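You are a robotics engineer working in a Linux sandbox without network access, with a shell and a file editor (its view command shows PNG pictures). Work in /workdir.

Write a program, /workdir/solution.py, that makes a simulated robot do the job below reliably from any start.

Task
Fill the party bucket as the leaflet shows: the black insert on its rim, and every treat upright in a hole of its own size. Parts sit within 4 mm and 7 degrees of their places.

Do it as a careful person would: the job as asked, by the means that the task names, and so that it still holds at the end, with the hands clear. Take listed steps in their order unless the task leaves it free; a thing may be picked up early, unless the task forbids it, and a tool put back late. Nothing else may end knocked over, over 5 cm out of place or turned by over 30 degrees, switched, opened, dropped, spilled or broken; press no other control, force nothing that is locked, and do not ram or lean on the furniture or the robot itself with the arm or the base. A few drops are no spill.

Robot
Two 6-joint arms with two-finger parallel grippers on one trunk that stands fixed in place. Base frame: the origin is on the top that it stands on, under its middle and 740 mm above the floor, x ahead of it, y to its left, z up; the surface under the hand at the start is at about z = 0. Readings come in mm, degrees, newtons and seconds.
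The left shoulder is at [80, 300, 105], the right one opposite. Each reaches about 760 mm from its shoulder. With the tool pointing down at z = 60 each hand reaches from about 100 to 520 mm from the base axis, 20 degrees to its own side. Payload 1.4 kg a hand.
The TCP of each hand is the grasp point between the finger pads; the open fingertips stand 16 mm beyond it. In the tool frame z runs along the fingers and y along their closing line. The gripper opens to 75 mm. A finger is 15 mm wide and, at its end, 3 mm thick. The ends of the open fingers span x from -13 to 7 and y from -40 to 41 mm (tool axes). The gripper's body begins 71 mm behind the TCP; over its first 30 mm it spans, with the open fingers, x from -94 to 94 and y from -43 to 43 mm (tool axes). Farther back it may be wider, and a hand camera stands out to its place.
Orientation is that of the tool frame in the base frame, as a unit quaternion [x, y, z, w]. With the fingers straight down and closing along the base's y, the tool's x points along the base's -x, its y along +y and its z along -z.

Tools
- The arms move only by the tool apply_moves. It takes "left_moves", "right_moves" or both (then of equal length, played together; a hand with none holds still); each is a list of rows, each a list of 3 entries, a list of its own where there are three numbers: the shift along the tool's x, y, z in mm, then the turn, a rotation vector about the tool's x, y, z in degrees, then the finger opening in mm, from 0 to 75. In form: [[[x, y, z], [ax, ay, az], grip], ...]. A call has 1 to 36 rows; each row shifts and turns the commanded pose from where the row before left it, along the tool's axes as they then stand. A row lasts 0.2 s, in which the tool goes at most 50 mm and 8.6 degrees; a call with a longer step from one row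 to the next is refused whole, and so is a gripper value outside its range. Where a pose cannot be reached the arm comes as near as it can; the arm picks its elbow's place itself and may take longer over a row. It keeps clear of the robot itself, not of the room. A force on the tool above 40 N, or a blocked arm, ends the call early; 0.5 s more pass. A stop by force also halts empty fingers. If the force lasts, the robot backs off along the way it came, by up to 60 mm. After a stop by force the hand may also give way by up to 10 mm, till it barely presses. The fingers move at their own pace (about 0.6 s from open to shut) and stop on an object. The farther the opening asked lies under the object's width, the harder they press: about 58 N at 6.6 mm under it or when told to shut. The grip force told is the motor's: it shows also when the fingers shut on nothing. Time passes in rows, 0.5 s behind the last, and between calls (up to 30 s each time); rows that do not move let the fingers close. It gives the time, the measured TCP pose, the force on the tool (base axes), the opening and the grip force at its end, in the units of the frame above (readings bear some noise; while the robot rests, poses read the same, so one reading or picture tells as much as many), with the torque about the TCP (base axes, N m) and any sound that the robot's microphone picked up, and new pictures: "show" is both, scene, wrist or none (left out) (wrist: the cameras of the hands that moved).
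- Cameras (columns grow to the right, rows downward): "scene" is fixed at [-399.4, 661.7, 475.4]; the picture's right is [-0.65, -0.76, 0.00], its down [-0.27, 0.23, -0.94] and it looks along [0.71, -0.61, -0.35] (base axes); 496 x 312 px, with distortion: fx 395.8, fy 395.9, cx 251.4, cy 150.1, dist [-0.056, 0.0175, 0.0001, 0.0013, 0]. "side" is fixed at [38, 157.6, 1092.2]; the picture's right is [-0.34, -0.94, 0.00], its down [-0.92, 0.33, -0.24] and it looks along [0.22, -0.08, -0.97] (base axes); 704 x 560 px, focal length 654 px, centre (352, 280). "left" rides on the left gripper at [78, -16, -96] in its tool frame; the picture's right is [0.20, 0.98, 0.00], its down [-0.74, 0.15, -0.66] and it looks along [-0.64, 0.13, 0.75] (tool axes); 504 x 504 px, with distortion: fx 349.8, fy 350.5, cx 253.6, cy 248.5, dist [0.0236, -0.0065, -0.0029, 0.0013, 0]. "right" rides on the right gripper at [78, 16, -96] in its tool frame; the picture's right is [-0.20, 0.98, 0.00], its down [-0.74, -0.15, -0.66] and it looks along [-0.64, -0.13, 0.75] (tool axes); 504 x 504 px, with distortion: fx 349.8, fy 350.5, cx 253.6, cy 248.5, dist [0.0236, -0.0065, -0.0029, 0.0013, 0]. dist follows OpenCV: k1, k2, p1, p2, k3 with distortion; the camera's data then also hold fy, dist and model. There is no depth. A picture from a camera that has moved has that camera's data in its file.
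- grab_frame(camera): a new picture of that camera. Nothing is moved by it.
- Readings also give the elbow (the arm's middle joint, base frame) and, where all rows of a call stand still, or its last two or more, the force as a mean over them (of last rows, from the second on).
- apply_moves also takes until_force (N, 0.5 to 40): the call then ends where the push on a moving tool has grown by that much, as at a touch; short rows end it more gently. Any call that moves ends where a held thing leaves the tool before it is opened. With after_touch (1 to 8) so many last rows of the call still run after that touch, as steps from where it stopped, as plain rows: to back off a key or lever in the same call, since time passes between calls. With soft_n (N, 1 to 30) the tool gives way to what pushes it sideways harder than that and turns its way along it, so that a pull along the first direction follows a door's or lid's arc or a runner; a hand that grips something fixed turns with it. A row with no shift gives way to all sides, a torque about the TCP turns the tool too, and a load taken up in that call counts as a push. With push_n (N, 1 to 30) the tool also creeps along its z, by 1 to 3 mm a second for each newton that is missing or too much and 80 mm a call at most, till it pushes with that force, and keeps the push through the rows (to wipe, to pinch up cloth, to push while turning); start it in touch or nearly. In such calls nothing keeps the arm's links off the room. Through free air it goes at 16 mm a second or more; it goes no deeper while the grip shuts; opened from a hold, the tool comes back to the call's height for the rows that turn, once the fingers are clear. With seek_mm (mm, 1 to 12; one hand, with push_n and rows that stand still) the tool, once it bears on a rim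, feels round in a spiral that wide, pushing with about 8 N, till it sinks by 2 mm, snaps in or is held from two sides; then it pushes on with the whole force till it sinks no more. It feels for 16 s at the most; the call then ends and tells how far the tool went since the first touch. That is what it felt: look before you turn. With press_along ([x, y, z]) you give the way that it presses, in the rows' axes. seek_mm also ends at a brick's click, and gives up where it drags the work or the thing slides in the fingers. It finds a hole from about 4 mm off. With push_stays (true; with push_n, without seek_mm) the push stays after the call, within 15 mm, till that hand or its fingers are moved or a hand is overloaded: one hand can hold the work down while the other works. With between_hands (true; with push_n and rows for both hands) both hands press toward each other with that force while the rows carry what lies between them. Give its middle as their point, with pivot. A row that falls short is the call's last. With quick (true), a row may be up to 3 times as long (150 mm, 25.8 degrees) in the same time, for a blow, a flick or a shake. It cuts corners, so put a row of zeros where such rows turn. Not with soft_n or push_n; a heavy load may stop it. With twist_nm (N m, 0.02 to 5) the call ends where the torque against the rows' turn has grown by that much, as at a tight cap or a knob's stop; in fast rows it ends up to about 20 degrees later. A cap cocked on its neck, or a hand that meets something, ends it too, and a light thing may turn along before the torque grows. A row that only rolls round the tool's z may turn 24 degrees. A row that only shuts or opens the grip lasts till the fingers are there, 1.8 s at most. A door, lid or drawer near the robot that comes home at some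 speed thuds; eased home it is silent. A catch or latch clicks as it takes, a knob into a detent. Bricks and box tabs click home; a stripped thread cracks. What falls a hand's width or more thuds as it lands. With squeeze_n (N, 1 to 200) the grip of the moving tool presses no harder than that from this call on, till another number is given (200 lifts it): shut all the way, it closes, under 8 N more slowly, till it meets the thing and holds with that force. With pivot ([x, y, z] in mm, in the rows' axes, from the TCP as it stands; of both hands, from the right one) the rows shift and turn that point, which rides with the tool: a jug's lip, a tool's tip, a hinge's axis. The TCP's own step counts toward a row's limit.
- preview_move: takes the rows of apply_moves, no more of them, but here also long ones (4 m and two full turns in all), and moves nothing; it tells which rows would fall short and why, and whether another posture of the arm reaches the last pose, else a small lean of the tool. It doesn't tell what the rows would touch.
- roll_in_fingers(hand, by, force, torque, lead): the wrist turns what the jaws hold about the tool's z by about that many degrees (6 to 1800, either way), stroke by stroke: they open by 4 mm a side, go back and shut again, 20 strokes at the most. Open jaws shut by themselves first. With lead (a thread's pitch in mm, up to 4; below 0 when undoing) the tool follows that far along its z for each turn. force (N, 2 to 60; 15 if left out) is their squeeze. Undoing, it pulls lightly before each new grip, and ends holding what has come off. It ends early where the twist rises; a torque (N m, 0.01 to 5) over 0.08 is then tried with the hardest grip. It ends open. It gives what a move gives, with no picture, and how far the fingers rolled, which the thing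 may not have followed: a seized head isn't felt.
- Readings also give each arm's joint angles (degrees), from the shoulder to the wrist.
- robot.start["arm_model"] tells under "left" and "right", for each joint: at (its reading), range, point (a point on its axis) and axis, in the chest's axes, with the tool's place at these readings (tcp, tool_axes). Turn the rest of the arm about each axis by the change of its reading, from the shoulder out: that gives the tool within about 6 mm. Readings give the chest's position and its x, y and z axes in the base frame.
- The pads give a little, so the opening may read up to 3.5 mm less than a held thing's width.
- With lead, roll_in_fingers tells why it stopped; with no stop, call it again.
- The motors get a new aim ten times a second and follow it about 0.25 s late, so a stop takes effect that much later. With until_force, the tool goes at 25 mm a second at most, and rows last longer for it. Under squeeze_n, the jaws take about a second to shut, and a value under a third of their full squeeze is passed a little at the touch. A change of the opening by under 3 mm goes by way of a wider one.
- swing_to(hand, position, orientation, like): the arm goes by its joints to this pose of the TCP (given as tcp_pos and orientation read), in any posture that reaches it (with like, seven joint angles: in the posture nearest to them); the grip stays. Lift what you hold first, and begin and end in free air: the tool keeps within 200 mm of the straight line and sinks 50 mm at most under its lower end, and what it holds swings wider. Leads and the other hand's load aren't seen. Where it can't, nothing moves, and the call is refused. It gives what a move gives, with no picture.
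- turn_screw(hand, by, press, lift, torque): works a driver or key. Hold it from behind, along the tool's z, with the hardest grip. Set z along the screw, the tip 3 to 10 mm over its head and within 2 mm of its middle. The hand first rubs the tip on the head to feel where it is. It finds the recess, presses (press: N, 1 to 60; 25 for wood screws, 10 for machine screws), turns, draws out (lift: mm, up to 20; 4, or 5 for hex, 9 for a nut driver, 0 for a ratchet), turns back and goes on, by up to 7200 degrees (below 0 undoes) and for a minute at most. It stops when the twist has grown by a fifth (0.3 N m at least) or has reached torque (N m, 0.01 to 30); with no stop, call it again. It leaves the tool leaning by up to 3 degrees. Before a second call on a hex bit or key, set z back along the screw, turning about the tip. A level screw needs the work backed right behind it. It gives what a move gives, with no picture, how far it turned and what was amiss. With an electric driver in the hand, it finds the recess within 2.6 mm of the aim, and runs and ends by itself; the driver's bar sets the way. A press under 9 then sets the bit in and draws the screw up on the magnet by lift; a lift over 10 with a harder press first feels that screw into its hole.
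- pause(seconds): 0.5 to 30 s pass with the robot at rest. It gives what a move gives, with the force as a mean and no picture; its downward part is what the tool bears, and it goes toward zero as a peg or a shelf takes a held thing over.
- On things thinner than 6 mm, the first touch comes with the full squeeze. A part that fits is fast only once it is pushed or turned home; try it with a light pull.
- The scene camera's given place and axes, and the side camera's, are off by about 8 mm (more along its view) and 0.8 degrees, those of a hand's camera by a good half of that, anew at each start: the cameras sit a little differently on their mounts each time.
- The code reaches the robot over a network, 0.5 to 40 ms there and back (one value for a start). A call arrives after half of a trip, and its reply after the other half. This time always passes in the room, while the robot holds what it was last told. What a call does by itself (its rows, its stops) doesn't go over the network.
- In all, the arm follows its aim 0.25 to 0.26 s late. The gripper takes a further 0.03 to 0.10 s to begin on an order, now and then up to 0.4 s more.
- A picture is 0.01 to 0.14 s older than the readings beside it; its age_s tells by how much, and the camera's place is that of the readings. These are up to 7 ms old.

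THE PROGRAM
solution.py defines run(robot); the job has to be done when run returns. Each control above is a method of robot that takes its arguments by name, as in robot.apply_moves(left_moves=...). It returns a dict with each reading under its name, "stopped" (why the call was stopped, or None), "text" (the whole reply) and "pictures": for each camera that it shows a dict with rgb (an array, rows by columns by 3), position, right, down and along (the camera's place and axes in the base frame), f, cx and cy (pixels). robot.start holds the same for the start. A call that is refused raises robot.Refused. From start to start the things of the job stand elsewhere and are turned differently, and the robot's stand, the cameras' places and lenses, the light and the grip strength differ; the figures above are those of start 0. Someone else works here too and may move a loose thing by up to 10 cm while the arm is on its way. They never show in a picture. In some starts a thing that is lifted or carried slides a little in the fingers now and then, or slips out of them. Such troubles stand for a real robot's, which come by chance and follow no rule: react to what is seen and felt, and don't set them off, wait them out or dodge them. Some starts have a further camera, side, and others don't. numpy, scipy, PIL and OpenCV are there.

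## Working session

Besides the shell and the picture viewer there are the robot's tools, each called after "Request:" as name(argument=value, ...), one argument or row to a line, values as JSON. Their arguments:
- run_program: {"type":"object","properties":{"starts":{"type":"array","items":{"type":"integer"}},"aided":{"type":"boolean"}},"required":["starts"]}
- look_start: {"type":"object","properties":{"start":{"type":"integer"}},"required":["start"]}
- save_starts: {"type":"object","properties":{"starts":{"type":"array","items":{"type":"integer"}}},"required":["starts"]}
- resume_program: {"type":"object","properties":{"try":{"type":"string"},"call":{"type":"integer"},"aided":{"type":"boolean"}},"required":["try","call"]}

Start 0 reads:
t: 0.0
left_tcp_pos: [395.9, 297.1, 115.3]
left_orientation: [0.0, 1.0, -0.002, -0.012]
left_wrist_force: [0.2, -0.3, -0.1]
left_wrist_torque: [0.0, 0.04, 0.05]
left_finger_gap: 74.8
left_gripper_force: 0.1
left_joint angles: [0.4, 25.5, 0.0, 75.8, 80.1, 89.8, 0.4]
left_elbow: [191.6, 298.6, 345.1]
right_tcp_pos: [397.9, -296.8, 120.4]
right_orientation: [-0.001, 1.0, 0.002, -0.015]
right_wrist_force: [0.1, -0.1, 0.1]
right_wrist_torque: [0.01, 0.0, 0.03]
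right_finger_gap: 75.0
right_gripper_force: 0.1
right_joint angles: [0.4, 26.3, 0.0, 73.4, 81.9, 89.8, 0.3]
right_elbow: [201.0, -297.4, 345.7]
chest position: [-0.1, -0.1, 104.8]
chest axes: [[1.0, 0.0, 0.0], [0.0, 1.0, 0.0], [0.0, 0.0, 1.0]]
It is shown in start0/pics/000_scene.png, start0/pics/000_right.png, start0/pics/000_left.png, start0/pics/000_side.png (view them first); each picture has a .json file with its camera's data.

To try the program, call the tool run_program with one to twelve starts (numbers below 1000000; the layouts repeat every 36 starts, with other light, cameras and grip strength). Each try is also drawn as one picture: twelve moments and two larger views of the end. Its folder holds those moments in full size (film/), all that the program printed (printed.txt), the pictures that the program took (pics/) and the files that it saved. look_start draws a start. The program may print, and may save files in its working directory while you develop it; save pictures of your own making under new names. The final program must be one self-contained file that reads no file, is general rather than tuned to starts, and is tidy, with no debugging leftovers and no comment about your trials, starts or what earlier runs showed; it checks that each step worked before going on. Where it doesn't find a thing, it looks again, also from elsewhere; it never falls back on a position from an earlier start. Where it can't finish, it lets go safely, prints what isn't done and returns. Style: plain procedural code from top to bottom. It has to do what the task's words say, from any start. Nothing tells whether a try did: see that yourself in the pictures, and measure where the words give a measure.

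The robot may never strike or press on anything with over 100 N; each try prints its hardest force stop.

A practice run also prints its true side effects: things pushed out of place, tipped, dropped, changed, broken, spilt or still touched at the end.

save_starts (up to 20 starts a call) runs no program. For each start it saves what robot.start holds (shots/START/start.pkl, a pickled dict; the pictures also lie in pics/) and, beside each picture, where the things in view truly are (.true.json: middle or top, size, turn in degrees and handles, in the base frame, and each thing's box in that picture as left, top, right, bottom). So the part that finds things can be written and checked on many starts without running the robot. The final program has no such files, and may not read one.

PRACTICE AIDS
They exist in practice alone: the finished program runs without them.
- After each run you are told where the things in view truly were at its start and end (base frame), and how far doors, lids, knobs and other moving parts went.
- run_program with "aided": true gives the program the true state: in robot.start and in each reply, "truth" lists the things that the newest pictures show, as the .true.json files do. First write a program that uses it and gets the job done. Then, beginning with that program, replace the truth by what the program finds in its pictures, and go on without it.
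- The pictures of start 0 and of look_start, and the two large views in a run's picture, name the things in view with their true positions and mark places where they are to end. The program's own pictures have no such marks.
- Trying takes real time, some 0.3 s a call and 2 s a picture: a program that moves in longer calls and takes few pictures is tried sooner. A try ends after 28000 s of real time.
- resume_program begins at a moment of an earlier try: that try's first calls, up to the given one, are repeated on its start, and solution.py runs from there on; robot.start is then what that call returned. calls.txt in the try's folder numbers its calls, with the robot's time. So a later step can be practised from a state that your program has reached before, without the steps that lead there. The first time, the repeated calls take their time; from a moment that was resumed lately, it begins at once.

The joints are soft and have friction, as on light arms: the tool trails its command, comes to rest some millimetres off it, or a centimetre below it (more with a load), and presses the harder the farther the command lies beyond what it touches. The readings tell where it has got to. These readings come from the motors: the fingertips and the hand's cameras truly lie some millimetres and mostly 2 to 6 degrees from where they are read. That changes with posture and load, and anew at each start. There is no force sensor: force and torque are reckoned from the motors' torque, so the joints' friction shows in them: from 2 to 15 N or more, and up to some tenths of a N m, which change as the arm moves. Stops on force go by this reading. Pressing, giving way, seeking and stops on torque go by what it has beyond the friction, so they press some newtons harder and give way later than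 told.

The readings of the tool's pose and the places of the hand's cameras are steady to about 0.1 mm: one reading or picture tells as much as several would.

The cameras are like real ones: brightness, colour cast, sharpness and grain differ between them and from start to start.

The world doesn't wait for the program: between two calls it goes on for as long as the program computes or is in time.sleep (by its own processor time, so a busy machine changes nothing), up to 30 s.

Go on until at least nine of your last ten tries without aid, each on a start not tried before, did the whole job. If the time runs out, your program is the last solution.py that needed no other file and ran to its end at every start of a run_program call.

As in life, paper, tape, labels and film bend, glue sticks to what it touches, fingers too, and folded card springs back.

```bash
cd /workdir && ls -laR . | head -50 && cat start0/pics/*.json && nproc && python3 -c "import cv2, scipy, numpy; print(cv2.__version__, scipy.__version__, numpy.__version__)"
```

```text
.:
total 16
drwxr-xr-x  4 agent agent 4096 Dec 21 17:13 .
drwxr-xr-x 22 root  root  4096 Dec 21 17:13 ..
drwxr-xr-x  2 agent agent 4096 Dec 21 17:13 pics
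drwxr-xr-x  3 agent agent 4096 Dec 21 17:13 start0

./pics:
total 8
drwxr-xr-x 2 agent agent 4096 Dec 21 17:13 .
drwxr-xr-x 4 agent agent 4096 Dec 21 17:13 ..

./start0:
total 12
drwxr-xr-x 3 agent agent 4096 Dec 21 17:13 .
drwxr-xr-x 4 agent agent 4096 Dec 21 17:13 ..
drwxr-xr-x 2 agent agent 4096 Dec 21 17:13 pics

./start0/pics:
total 1356
drwxr-xr-x 2 agent agent   4096 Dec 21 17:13 .
drwxr-xr-x 3 agent agent   4096 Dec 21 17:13 ..
-rw-r--r-- 1 agent agent    274 Jan  1  1970 000_left.json
-rw-r--r-- 1 agent agent 290200 Jan  1  1970 000_left.png
-rw-r--r-- 1 agent agent    277 Jan  1  1970 000_right.json
-rw-r--r-- 1 agent agent 257822 Jan  1  1970 000_right.png
-rw-r--r-- 1 agent agent    271 Jan  1  1970 000_scene.json
-rw-r--r-- 1 agent agent 240163 Jan  1  1970 000_scene.png
-rw-r--r-- 1 agent agent    195 Jan  1  1970 000_side.json
-rw-r--r-- 1 agent agent 571010 Jan  1  1970 000_side.png
{"position": [319.2, 281.0, 214.2], "right": [-0.2036, 0.9791, 0.0001], "down": [0.7541, 0.1568, 0.6378], "along": [0.6244, 0.1299, -0.7702], "f": 349.8, "cx": 253.6, "cy": 248.5, "fy": 350.5, "dist": [0.0236, -0.0065, -0.0029, 0.0013, 0], "model": "radial", "age_s": 0.138}{"position": [321.1, -280.1, 218.1], "right": [0.2005, 0.9797, -0.0034], "down": [0.7576, -0.1528, 0.6346], "along": [0.6212, -0.1297, -0.7729], "f": 349.8, "cx": 253.6, "cy": 248.5, "fy": 350.5, "dist": [0.0236, -0.0065, -0.0029, 0.0013, 0], "model": "radial", "age_s": 0.129}{"position": [-399.4, 661.7, 475.4], "right": [-0.6546, -0.756, 0.0], "down": [-0.267, 0.2312, -0.9356], "along": [0.7073, -0.6124, -0.3532], "f": 395.8, "cx": 251.4, "cy": 150.1, "fy": 395.9, "dist": [-0.056, 0.0175, 0.0001, 0.0013, 0], "model": "radial", "age_s": 0.11}{"position": [38.0, 157.6, 1092.2], "right": [-0.3352, -0.9421, 0.0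], "down": [-0.9151, 0.3256, -0.2378], "along": [0.224, -0.0797, -0.9713], "f": 653.5, "cx": 352.0, "cy": 280.0, "age_s": 0.111}2
4.12.0 1.16.1 2.3.5
```

View /workdir/start0/pics/000_scene.png

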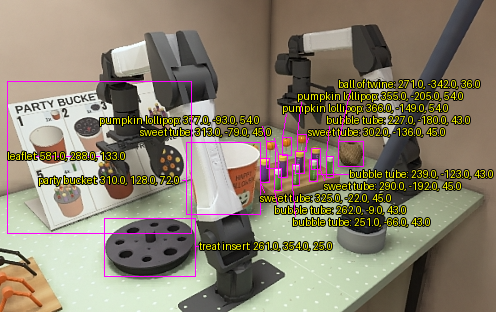

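View /workdir/start0/pics/000_side.png

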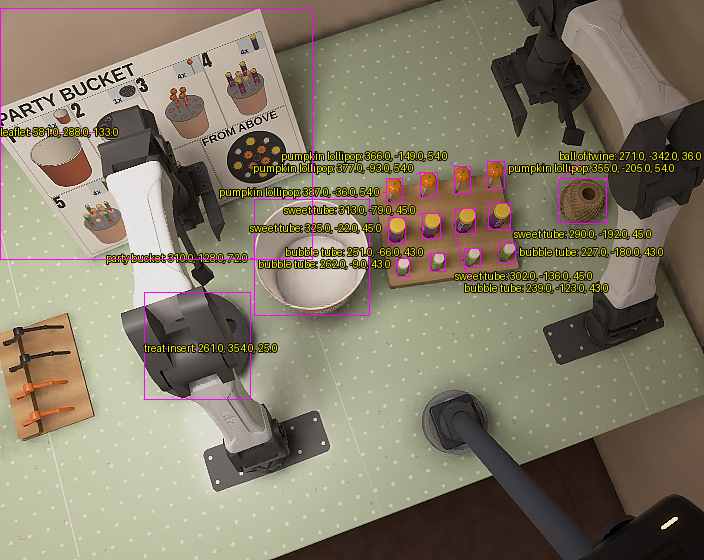

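View /workdir/start0/pics/000_left.png

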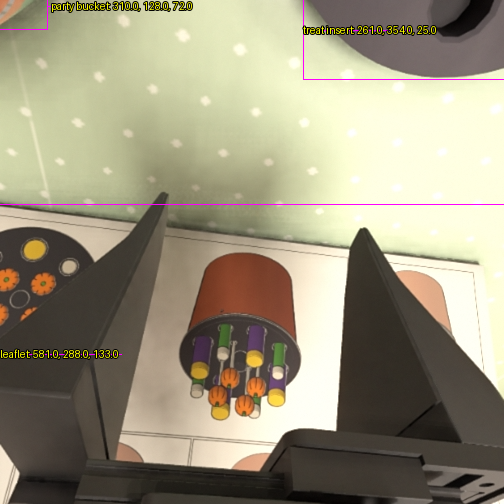

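View /workdir/start0/pics/000_right.png

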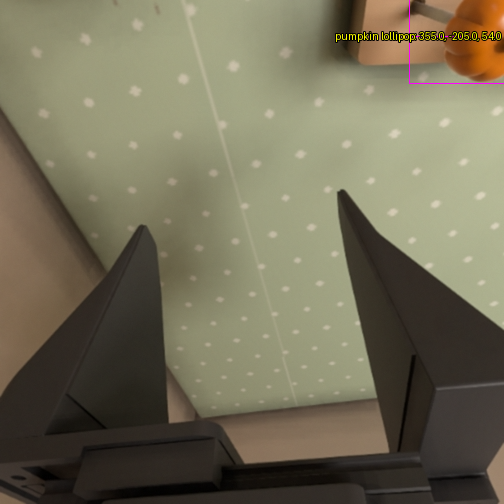

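Request:
save_starts(
  starts=[0,1,2,3,4,5,6,7,8,9,10,11,12,13,14,15,16,17,18,19],
)

```text
shots/0: start.pkl, pics/000_scene.true.json, pics/000_right.true.json, pics/000_left.true.json, pics/000_side.true.json
shots/1: start.pkl, pics/000_scene.true.json, pics/000_right.true.json, pics/000_left.true.json, pics/000_side.true.json
shots/2: start.pkl, pics/000_scene.true.json, pics/000_right.true.json, pics/000_left.true.json, pics/000_side.true.json
shots/3: start.pkl, pics/000_scene.true.json, pics/000_right.true.json, pics/000_left.true.json, pics/000_side.true.json
shots/4: start.pkl, pics/000_scene.true.json, pics/000_right.true.json, pics/000_left.true.json, pics/000_side.true.json
shots/5: start.pkl, pics/000_scene.true.json, pics/000_right.true.json, pics/000_left.true.json, pics/000_side.true.json
shots/6: start.pkl, pics/000_scene.true.json, pics/000_right.true.json, pics/000_left.true.json, pics/000_side.true.json
shots/7: start.pkl, pics/000_scene.true.json, pics/000_right.true.json, pics/000_left.true.json, pics/000_side.true.json
start 8: the simulator could not run this start; take another
shots/9: start.pkl, pics/000_scene.true.json, pics/000_right.true.json, pics/000_left.true.json, pics/000_side.true.json
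shots/10: start.pkl, pics/000_scene.true.json, pics/000_right.true.json, pics/000_left.true.json, pics/000_side.true.json
shots/11: start.pkl, pics/000_scene.true.json, pics/000_right.true.json, pics/000_left.true.json, pics/000_side.true.json
shots/12: start.pkl, pics/000_scene.true.json, pics/000_right.true.json, pics/000_left.true.json, pics/000_side.true.json
shots/13: start.pkl, pics/000_scene.true.json, pics/000_right.true.json, pics/000_left.true.json, pics/000_side.true.json
shots/14: start.pkl, pics/000_scene.true.json, pics/000_right.true.json, pics/000_left.true.json, pics/000_side.true.json
shots/15: start.pkl, pics/000_scene.true.json, pics/000_right.true.json, pics/000_left.true.json, pics/000_side.true.json
shots/16: start.pkl, pics/000_scene.true.json, pics/000_right.true.json, pics/000_left.true.json, pics/000_side.true.json
shots/17: start.pkl, pics/000_scene.true.json, pics/000_right.true.json, pics/000_left.true.json, pics/000_side.true.json
shots/18: start.pkl, pics/000_scene.true.json, pics/000_right.true.json, pics/000_left.true.json, pics/000_side.true.json
shots/19: start.pkl, pics/000_scene.true.json, pics/000_right.true.json, pics/000_left.true.json, pics/000_side.true.json
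```

Request:
save_starts(
  starts=[20,21,22,23,24,25,26,27,28,29,30,31,32,33,34,35],
)

```text
shots/20: start.pkl, pics/000_scene.true.json, pics/000_right.true.json, pics/000_left.true.json, pics/000_side.true.json
shots/21: start.pkl, pics/000_scene.true.json, pics/000_right.true.json, pics/000_left.true.json, pics/000_side.true.json
shots/22: start.pkl, pics/000_scene.true.json, pics/000_right.true.json, pics/000_left.true.json, pics/000_side.true.json
shots/23: start.pkl, pics/000_scene.true.json, pics/000_right.true.json, pics/000_left.true.json, pics/000_side.true.json
shots/24: start.pkl, pics/000_scene.true.json, pics/000_right.true.json, pics/000_left.true.json, pics/000_side.true.json
shots/25: start.pkl, pics/000_scene.true.json, pics/000_right.true.json, pics/000_left.true.json, pics/000_side.true.json
shots/26: start.pkl, pics/000_scene.true.json, pics/000_right.true.json, pics/000_left.true.json, pics/000_side.true.json
shots/27: start.pkl, pics/000_scene.true.json, pics/000_right.true.json, pics/000_left.true.json, pics/000_side.true.json
shots/28: start.pkl, pics/000_scene.true.json, pics/000_right.true.json, pics/000_left.true.json, pics/000_side.true.json
shots/29: start.pkl, pics/000_scene.true.json, pics/000_right.true.json, pics/000_left.true.json, pics/000_side.true.json
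shots/30: start.pkl, pics/000_scene.true.json, pics/000_right.true.json, pics/000_left.true.json, pics/000_side.true.json
start 31: the simulator could not run this start; take another
shots/32: start.pkl, pics/000_scene.true.json, pics/000_right.true.json, pics/000_left.true.json, pics/000_side.true.json
shots/33: start.pkl, pics/000_scene.true.json, pics/000_right.true.json, pics/000_left.true.json, pics/000_side.true.json
shots/34: start.pkl, pics/000_scene.true.json, pics/000_right.true.json, pics/000_left.true.json, pics/000_side.true.json
shots/35: start.pkl, pics/000_scene.true.json, pics/000_right.true.json, pics/000_left.true.json, pics/000_side.true.json
```

```bash
cd /workdir && ls -R shots/0 && cat shots/0/pics/000_side.true.json && python3 -c "
import pickle
s=pickle.load(open('shots/0/start.pkl','rb'))
for k,v in s.items():
    if k=='pictures':
        for c,p in v.items(): print(c,{a:(b if a!='rgb' else b.shape) for a,b in p.items()})
    else: print(k,':',v)
"
```

```text
shots/0:
pics
start.pkl

shots/0/pics:
000_left.json
000_left.png
000_left.true.json
000_right.json
000_right.png
000_right.true.json
000_scene.json
000_scene.png
000_scene.true.json
000_side.json
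000_side.png
000_side.true.json
{"time_s": 0.0, "things": [{"name": "party bucket", "centre": [310.0, 128.0, 72.0], "size": [174.0, 174.0, 144.0], "yaw": 179.0, "tilt": 0, "foot_top_z": [0.0, 144.0], "box": [254, 199, 369, 315]}, {"name": "treat insert", "centre": [261.0, 354.0, 25.0], "size": [178.0, 178.0, 49.0], "yaw": -80.0, "tilt": 0, "foot_top_z": [0.0, 49.0], "box": [144, 292, 250, 399]}, {"name": "sweet tube", "centre": [325.0, -22.0, 45.0], "size": [25.0, 25.0, 79.0], "yaw": 46.0, "tilt": 0, "foot_top_z": [5.0, 84.0], "box": [388, 217, 405, 243]}, {"name": "sweet tube", "centre": [313.0, -79.0, 45.0], "size": [25.0, 25.0, 79.0], "yaw": 83.0, "tilt": 0, "foot_top_z": [5.0, 84.0], "box": [422, 213, 440, 238]}, {"name": "sweet tube", "centre": [302.0, -136.0, 45.0], "size": [25.0, 25.0, 79.0], "yaw": 120.0, "tilt": 0, "foot_top_z": [5.0, 84.0], "box": [455, 208, 475, 233]}, {"name": "sweet tube", "centre": [290.0, -192.0, 45.0], "size": [25.0, 25.0, 79.0], "yaw": 157.0, "tilt": 0, "foot_top_z": [5.0, 84.0], "box": [488, 203, 510, 229]}, {"name": "bubble tube", "centre": [262.0, -9.0, 43.0], "size": [17.0, 17.0, 75.0], "yaw": -102.0, "tilt": 0, "foot_top_z": [5.0, 80.0], "box": [397, 258, 409, 276]}, {"name": "bubble tube", "centre": [251.0, -66.0, 43.0], "size": [17.0, 17.0, 75.0], "yaw": -65.0, "tilt": 0, "foot_top_z": [5.0, 80.0], "box": [430, 253, 445, 271]}, {"name": "bubble tube", "centre": [239.0, -123.0, 43.0], "size": [17.0, 17.0, 75.0], "yaw": -28.0, "tilt": 0, "foot_top_z": [5.0, 80.0], "box": [464, 248, 480, 267]}, {"name": "bubble tube", "centre": [227.0, -180.0, 43.0], "size": [17.0, 17.0, 75.0], "yaw": 9.0, "tilt": 0, "foot_top_z": [5.0, 80.0], "box": [498, 243, 515, 262]}, {"name": "pumpkin lollipop", "centre": [387.0, -36.0, 54.0], "size": [27.0, 27.0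, 98.0], "yaw": -166.0, "tilt": 2, "foot_top_z": [4.0, 104.0], "box": [386, 178, 402, 202]}, {"name": "pumpkin lollipop", "centre": [377.0, -93.0, 54.0], "size": [27.0, 27.0, 98.0], "yaw": -129.0, "tilt": 2, "foot_top_z": [4.0, 104.0], "box": [420, 172, 437, 197]}, {"name": "pumpkin lollipop", "centre": [366.0, -149.0, 54.0], "size": [27.0, 27.0, 98.0], "yaw": -92.0, "tilt": 2, "foot_top_z": [4.0, 104.0], "box": [454, 166, 470, 193]}, {"name": "pumpkin lollipop", "centre": [355.0, -205.0, 54.0], "size": [27.0, 27.0, 98.0], "yaw": -55.0, "tilt": 2, "foot_top_z": [4.0, 104.0], "box": [487, 161, 504, 188]}, {"name": "ball of twine", "centre": [271.0, -342.0, 36.0], "size": [74.0, 74.0, 72.0], "yaw": -78.0, "tilt": 0, "foot_top_z": [0.0, 72.0], "box": [559, 178, 606, 223]}, {"name": "leaflet", "centre": [581.0, 288.0, 133.0], "size": [420.0, 193.0, 265.0], "yaw": -86.0, "tilt": 0, "foot_top_z": [0.0, 265.0], "box": [0, 8, 312, 259]}]}stopped : None
text : t: 0.0
left_tcp_pos: [395.9, 297.1, 115.3]
left_orientation: [0.0, 1.0, -0.002, -0.012]
left_wrist_force: [0.2, -0.3, -0.1]
left_wrist_torque: [0.0, 0.04, 0.05]
left_finger_gap: 74.8
left_gripper_force: 0.1
left_joint angles: [0.4, 25.5, 0.0, 75.8, 80.1, 89.8, 0.4]
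left_elbow: [191.6, 298.6, 345.1]
right_tcp_pos: [397.9, -296.8, 120.4]
right_orientation: [-0.001, 1.0, 0.002, -0.015]
right_wrist_force: [0.1, -0.1, 0.1]
right_wrist_torque: [0.01, 0.0, 0.03]
right_finger_gap: 75.0
right_gripper_force: 0.1
right_joint angles: [0.4, 26.3, 0.0, 73.4, 81.9, 89.8, 0.3]
right_elbow: [201.0, -297.4, 345.7]
chest position: [-0.1, -0.1, 104.8]
chest axes: [[1.0, 0.0, 0.0], [0.0, 1.0, 0.0], [0.0, 0.0, 1.0]]
t : 0.0
left_tcp_pos : [395.9, 297.1, 115.3]
left_orientation : [0.0, 1.0, -0.002, -0.012]
left_wrist_force : [0.2, -0.3, -0.1]
left_wrist_torque : [0.0, 0.04, 0.05]
left_finger_gap : 74.8
left_gripper_force : 0.1
left_joint angles : [0.4, 25.5, 0.0, 75.8, 80.1, 89.8, 0.4]
left_elbow : [191.6, 298.6, 345.1]
right_tcp_pos : [397.9, -296.8, 120.4]
right_orientation : [-0.001, 1.0, 0.002, -0.015]
right_wrist_force : [0.1, -0.1, 0.1]
right_wrist_torque : [0.01, 0.0, 0.03]
right_finger_gap : 75.0
right_gripper_force : 0.1
right_joint angles : [0.4, 26.3, 0.0, 73.4, 81.9, 89.8, 0.3]
right_elbow : [201.0, -297.4, 345.7]
chest position : [-0.1, -0.1, 104.8]
chest axes : [[1.0, 0.0, 0.0], [0.0, 1.0, 0.0], [0.0, 0.0, 1.0]]
scene {'position': array([-399.4,  661.7,  475.4]), 'right': array([-0.6546, -0.756 ,  0.    ]), 'down': array([-0.267 ,  0.2312, -0.9356]), 'along': array([ 0.7073, -0.6124, -0.3532]), 'f': 395.8, 'cx': 251.4, 'cy': 150.1, 'fy': 395.9, 'dist': array([-0.056 ,  0.0175,  0.0001,  0.0013,  0.    ]), 'model': 'radial', 'age_s': 0.11, 'rgb': (312, 496, 3)}
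right {'position': array([ 321.1, -280.1,  218.1]), 'right': array([ 0.2005,  0.9797, -0.0034]), 'down': array([ 0.7576, -0.1528,  0.6346]), 'along': array([ 0.6212, -0.1297, -0.7729]), 'f': 349.8, 'cx': 253.6, 'cy': 248.5, 'fy': 350.5, 'dist': array([ 0.0236, -0.0065, -0.0029,  0.0013,  0.    ]), 'model': 'radial', 'age_s': 0.129, 'rgb': (504, 504, 3)}
left {'position': array([319.2, 281. , 214.2]), 'right': array([-2.036e-01,  9.791e-01,  1.000e-04]), 'down': array([0.7541, 0.1568, 0.6378]), 'along': array([ 0.6244,  0.1299, -0.7702]), 'f': 349.8, 'cx': 253.6, 'cy': 248.5, 'fy': 350.5, 'dist': array([ 0.0236, -0.0065, -0.0029,  0.0013,  0.    ]), 'model': 'radial', 'age_s': 0.138, 'rgb': (504, 504, 3)}
side {'position': array([  38. ,  157.6, 1092.2]), 'right': array([-0.3352, -0.9421,  0.    ]), 'down': array([-0.9151,  0.3256, -0.2378]), 'along': array([ 0.224 , -0.0797, -0.9713]), 'f': 653.5, 'cx': 352.0, 'cy': 280.0, 'age_s': 0.111, 'rgb': (560, 704, 3)}
arm_model : {'left': {'at': [0.38, 25.49, 0.0, 75.75, 80.14, 89.78, 0.38], 'range': [[-148.0, 173.0], [-88.0, 118.0], [0.0, 0.0], [2.0, 175.0], [-88.0, 88.0], [2.0, 178.0], [-118.0, 118.0]], 'point': [[60.0, 300.0, -40.9], [80.0, 299.8, 0.0], [80.0, 299.8, 0.0], [193.6, 299.1, 238.3], [445.6, 297.4, 249.4], [483.3, 297.2, 174.5], [443.0, 297.3, 140.1]], 'axis': [[0.0, 0.0, -1.0], [0.0067, 1.0, 0.0], [0.0, 0.0, 0.0], [0.0067, 1.0, 0.0], [0.0067, 1.0, 0.0], [0.9997, -0.0067, -0.0241], [0.0241, 0.0037, 0.9997]], 'slides': [False, False, False, False, False, False, False], 'tcp': [395.8, 296.8, 10.2], 'tool_axes': [[-0.9997, 0.0001, 0.0241], [0.0, 1.0, -0.0037], [-0.0241, -0.0037, -0.9997]]}, 'right': {'at': [0.4, 26.35, 0.0, 73.4, 81.91, 89.76, 0.28], 'range': [[-148.0, 173.0], [-88.0, 118.0], [0.0, 0.0], [2.0, 175.0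], [-88.0, 88.0], [2.0, 178.0], [-118.0, 118.0]], 'point': [[60.0, -300.0, -40.9], [80.0, -299.8, 0.0], [80.0, -299.8, 0.0], [197.2, -299.0, 236.6], [448.8, -297.2, 254.3], [486.1, -297.0, 179.2], [445.6, -297.1, 145.0]], 'axis': [[0.0, 0.0, 1.0], [-0.007, 1.0, 0.0], [0.0, 0.0, 0.0], [-0.007, 1.0, 0.0], [-0.007, 1.0, 0.0], [-0.9996, -0.007, 0.0288], [-0.0288, 0.004, -0.9996]], 'slides': [False, False, False, False, False, False, False], 'tcp': [397.9, -296.7, 15.4], 'tool_axes': [[-0.9996, -0.0022, 0.0288], [-0.0021, 1.0, 0.0041], [-0.0288, 0.004, -0.9996]]}}
```

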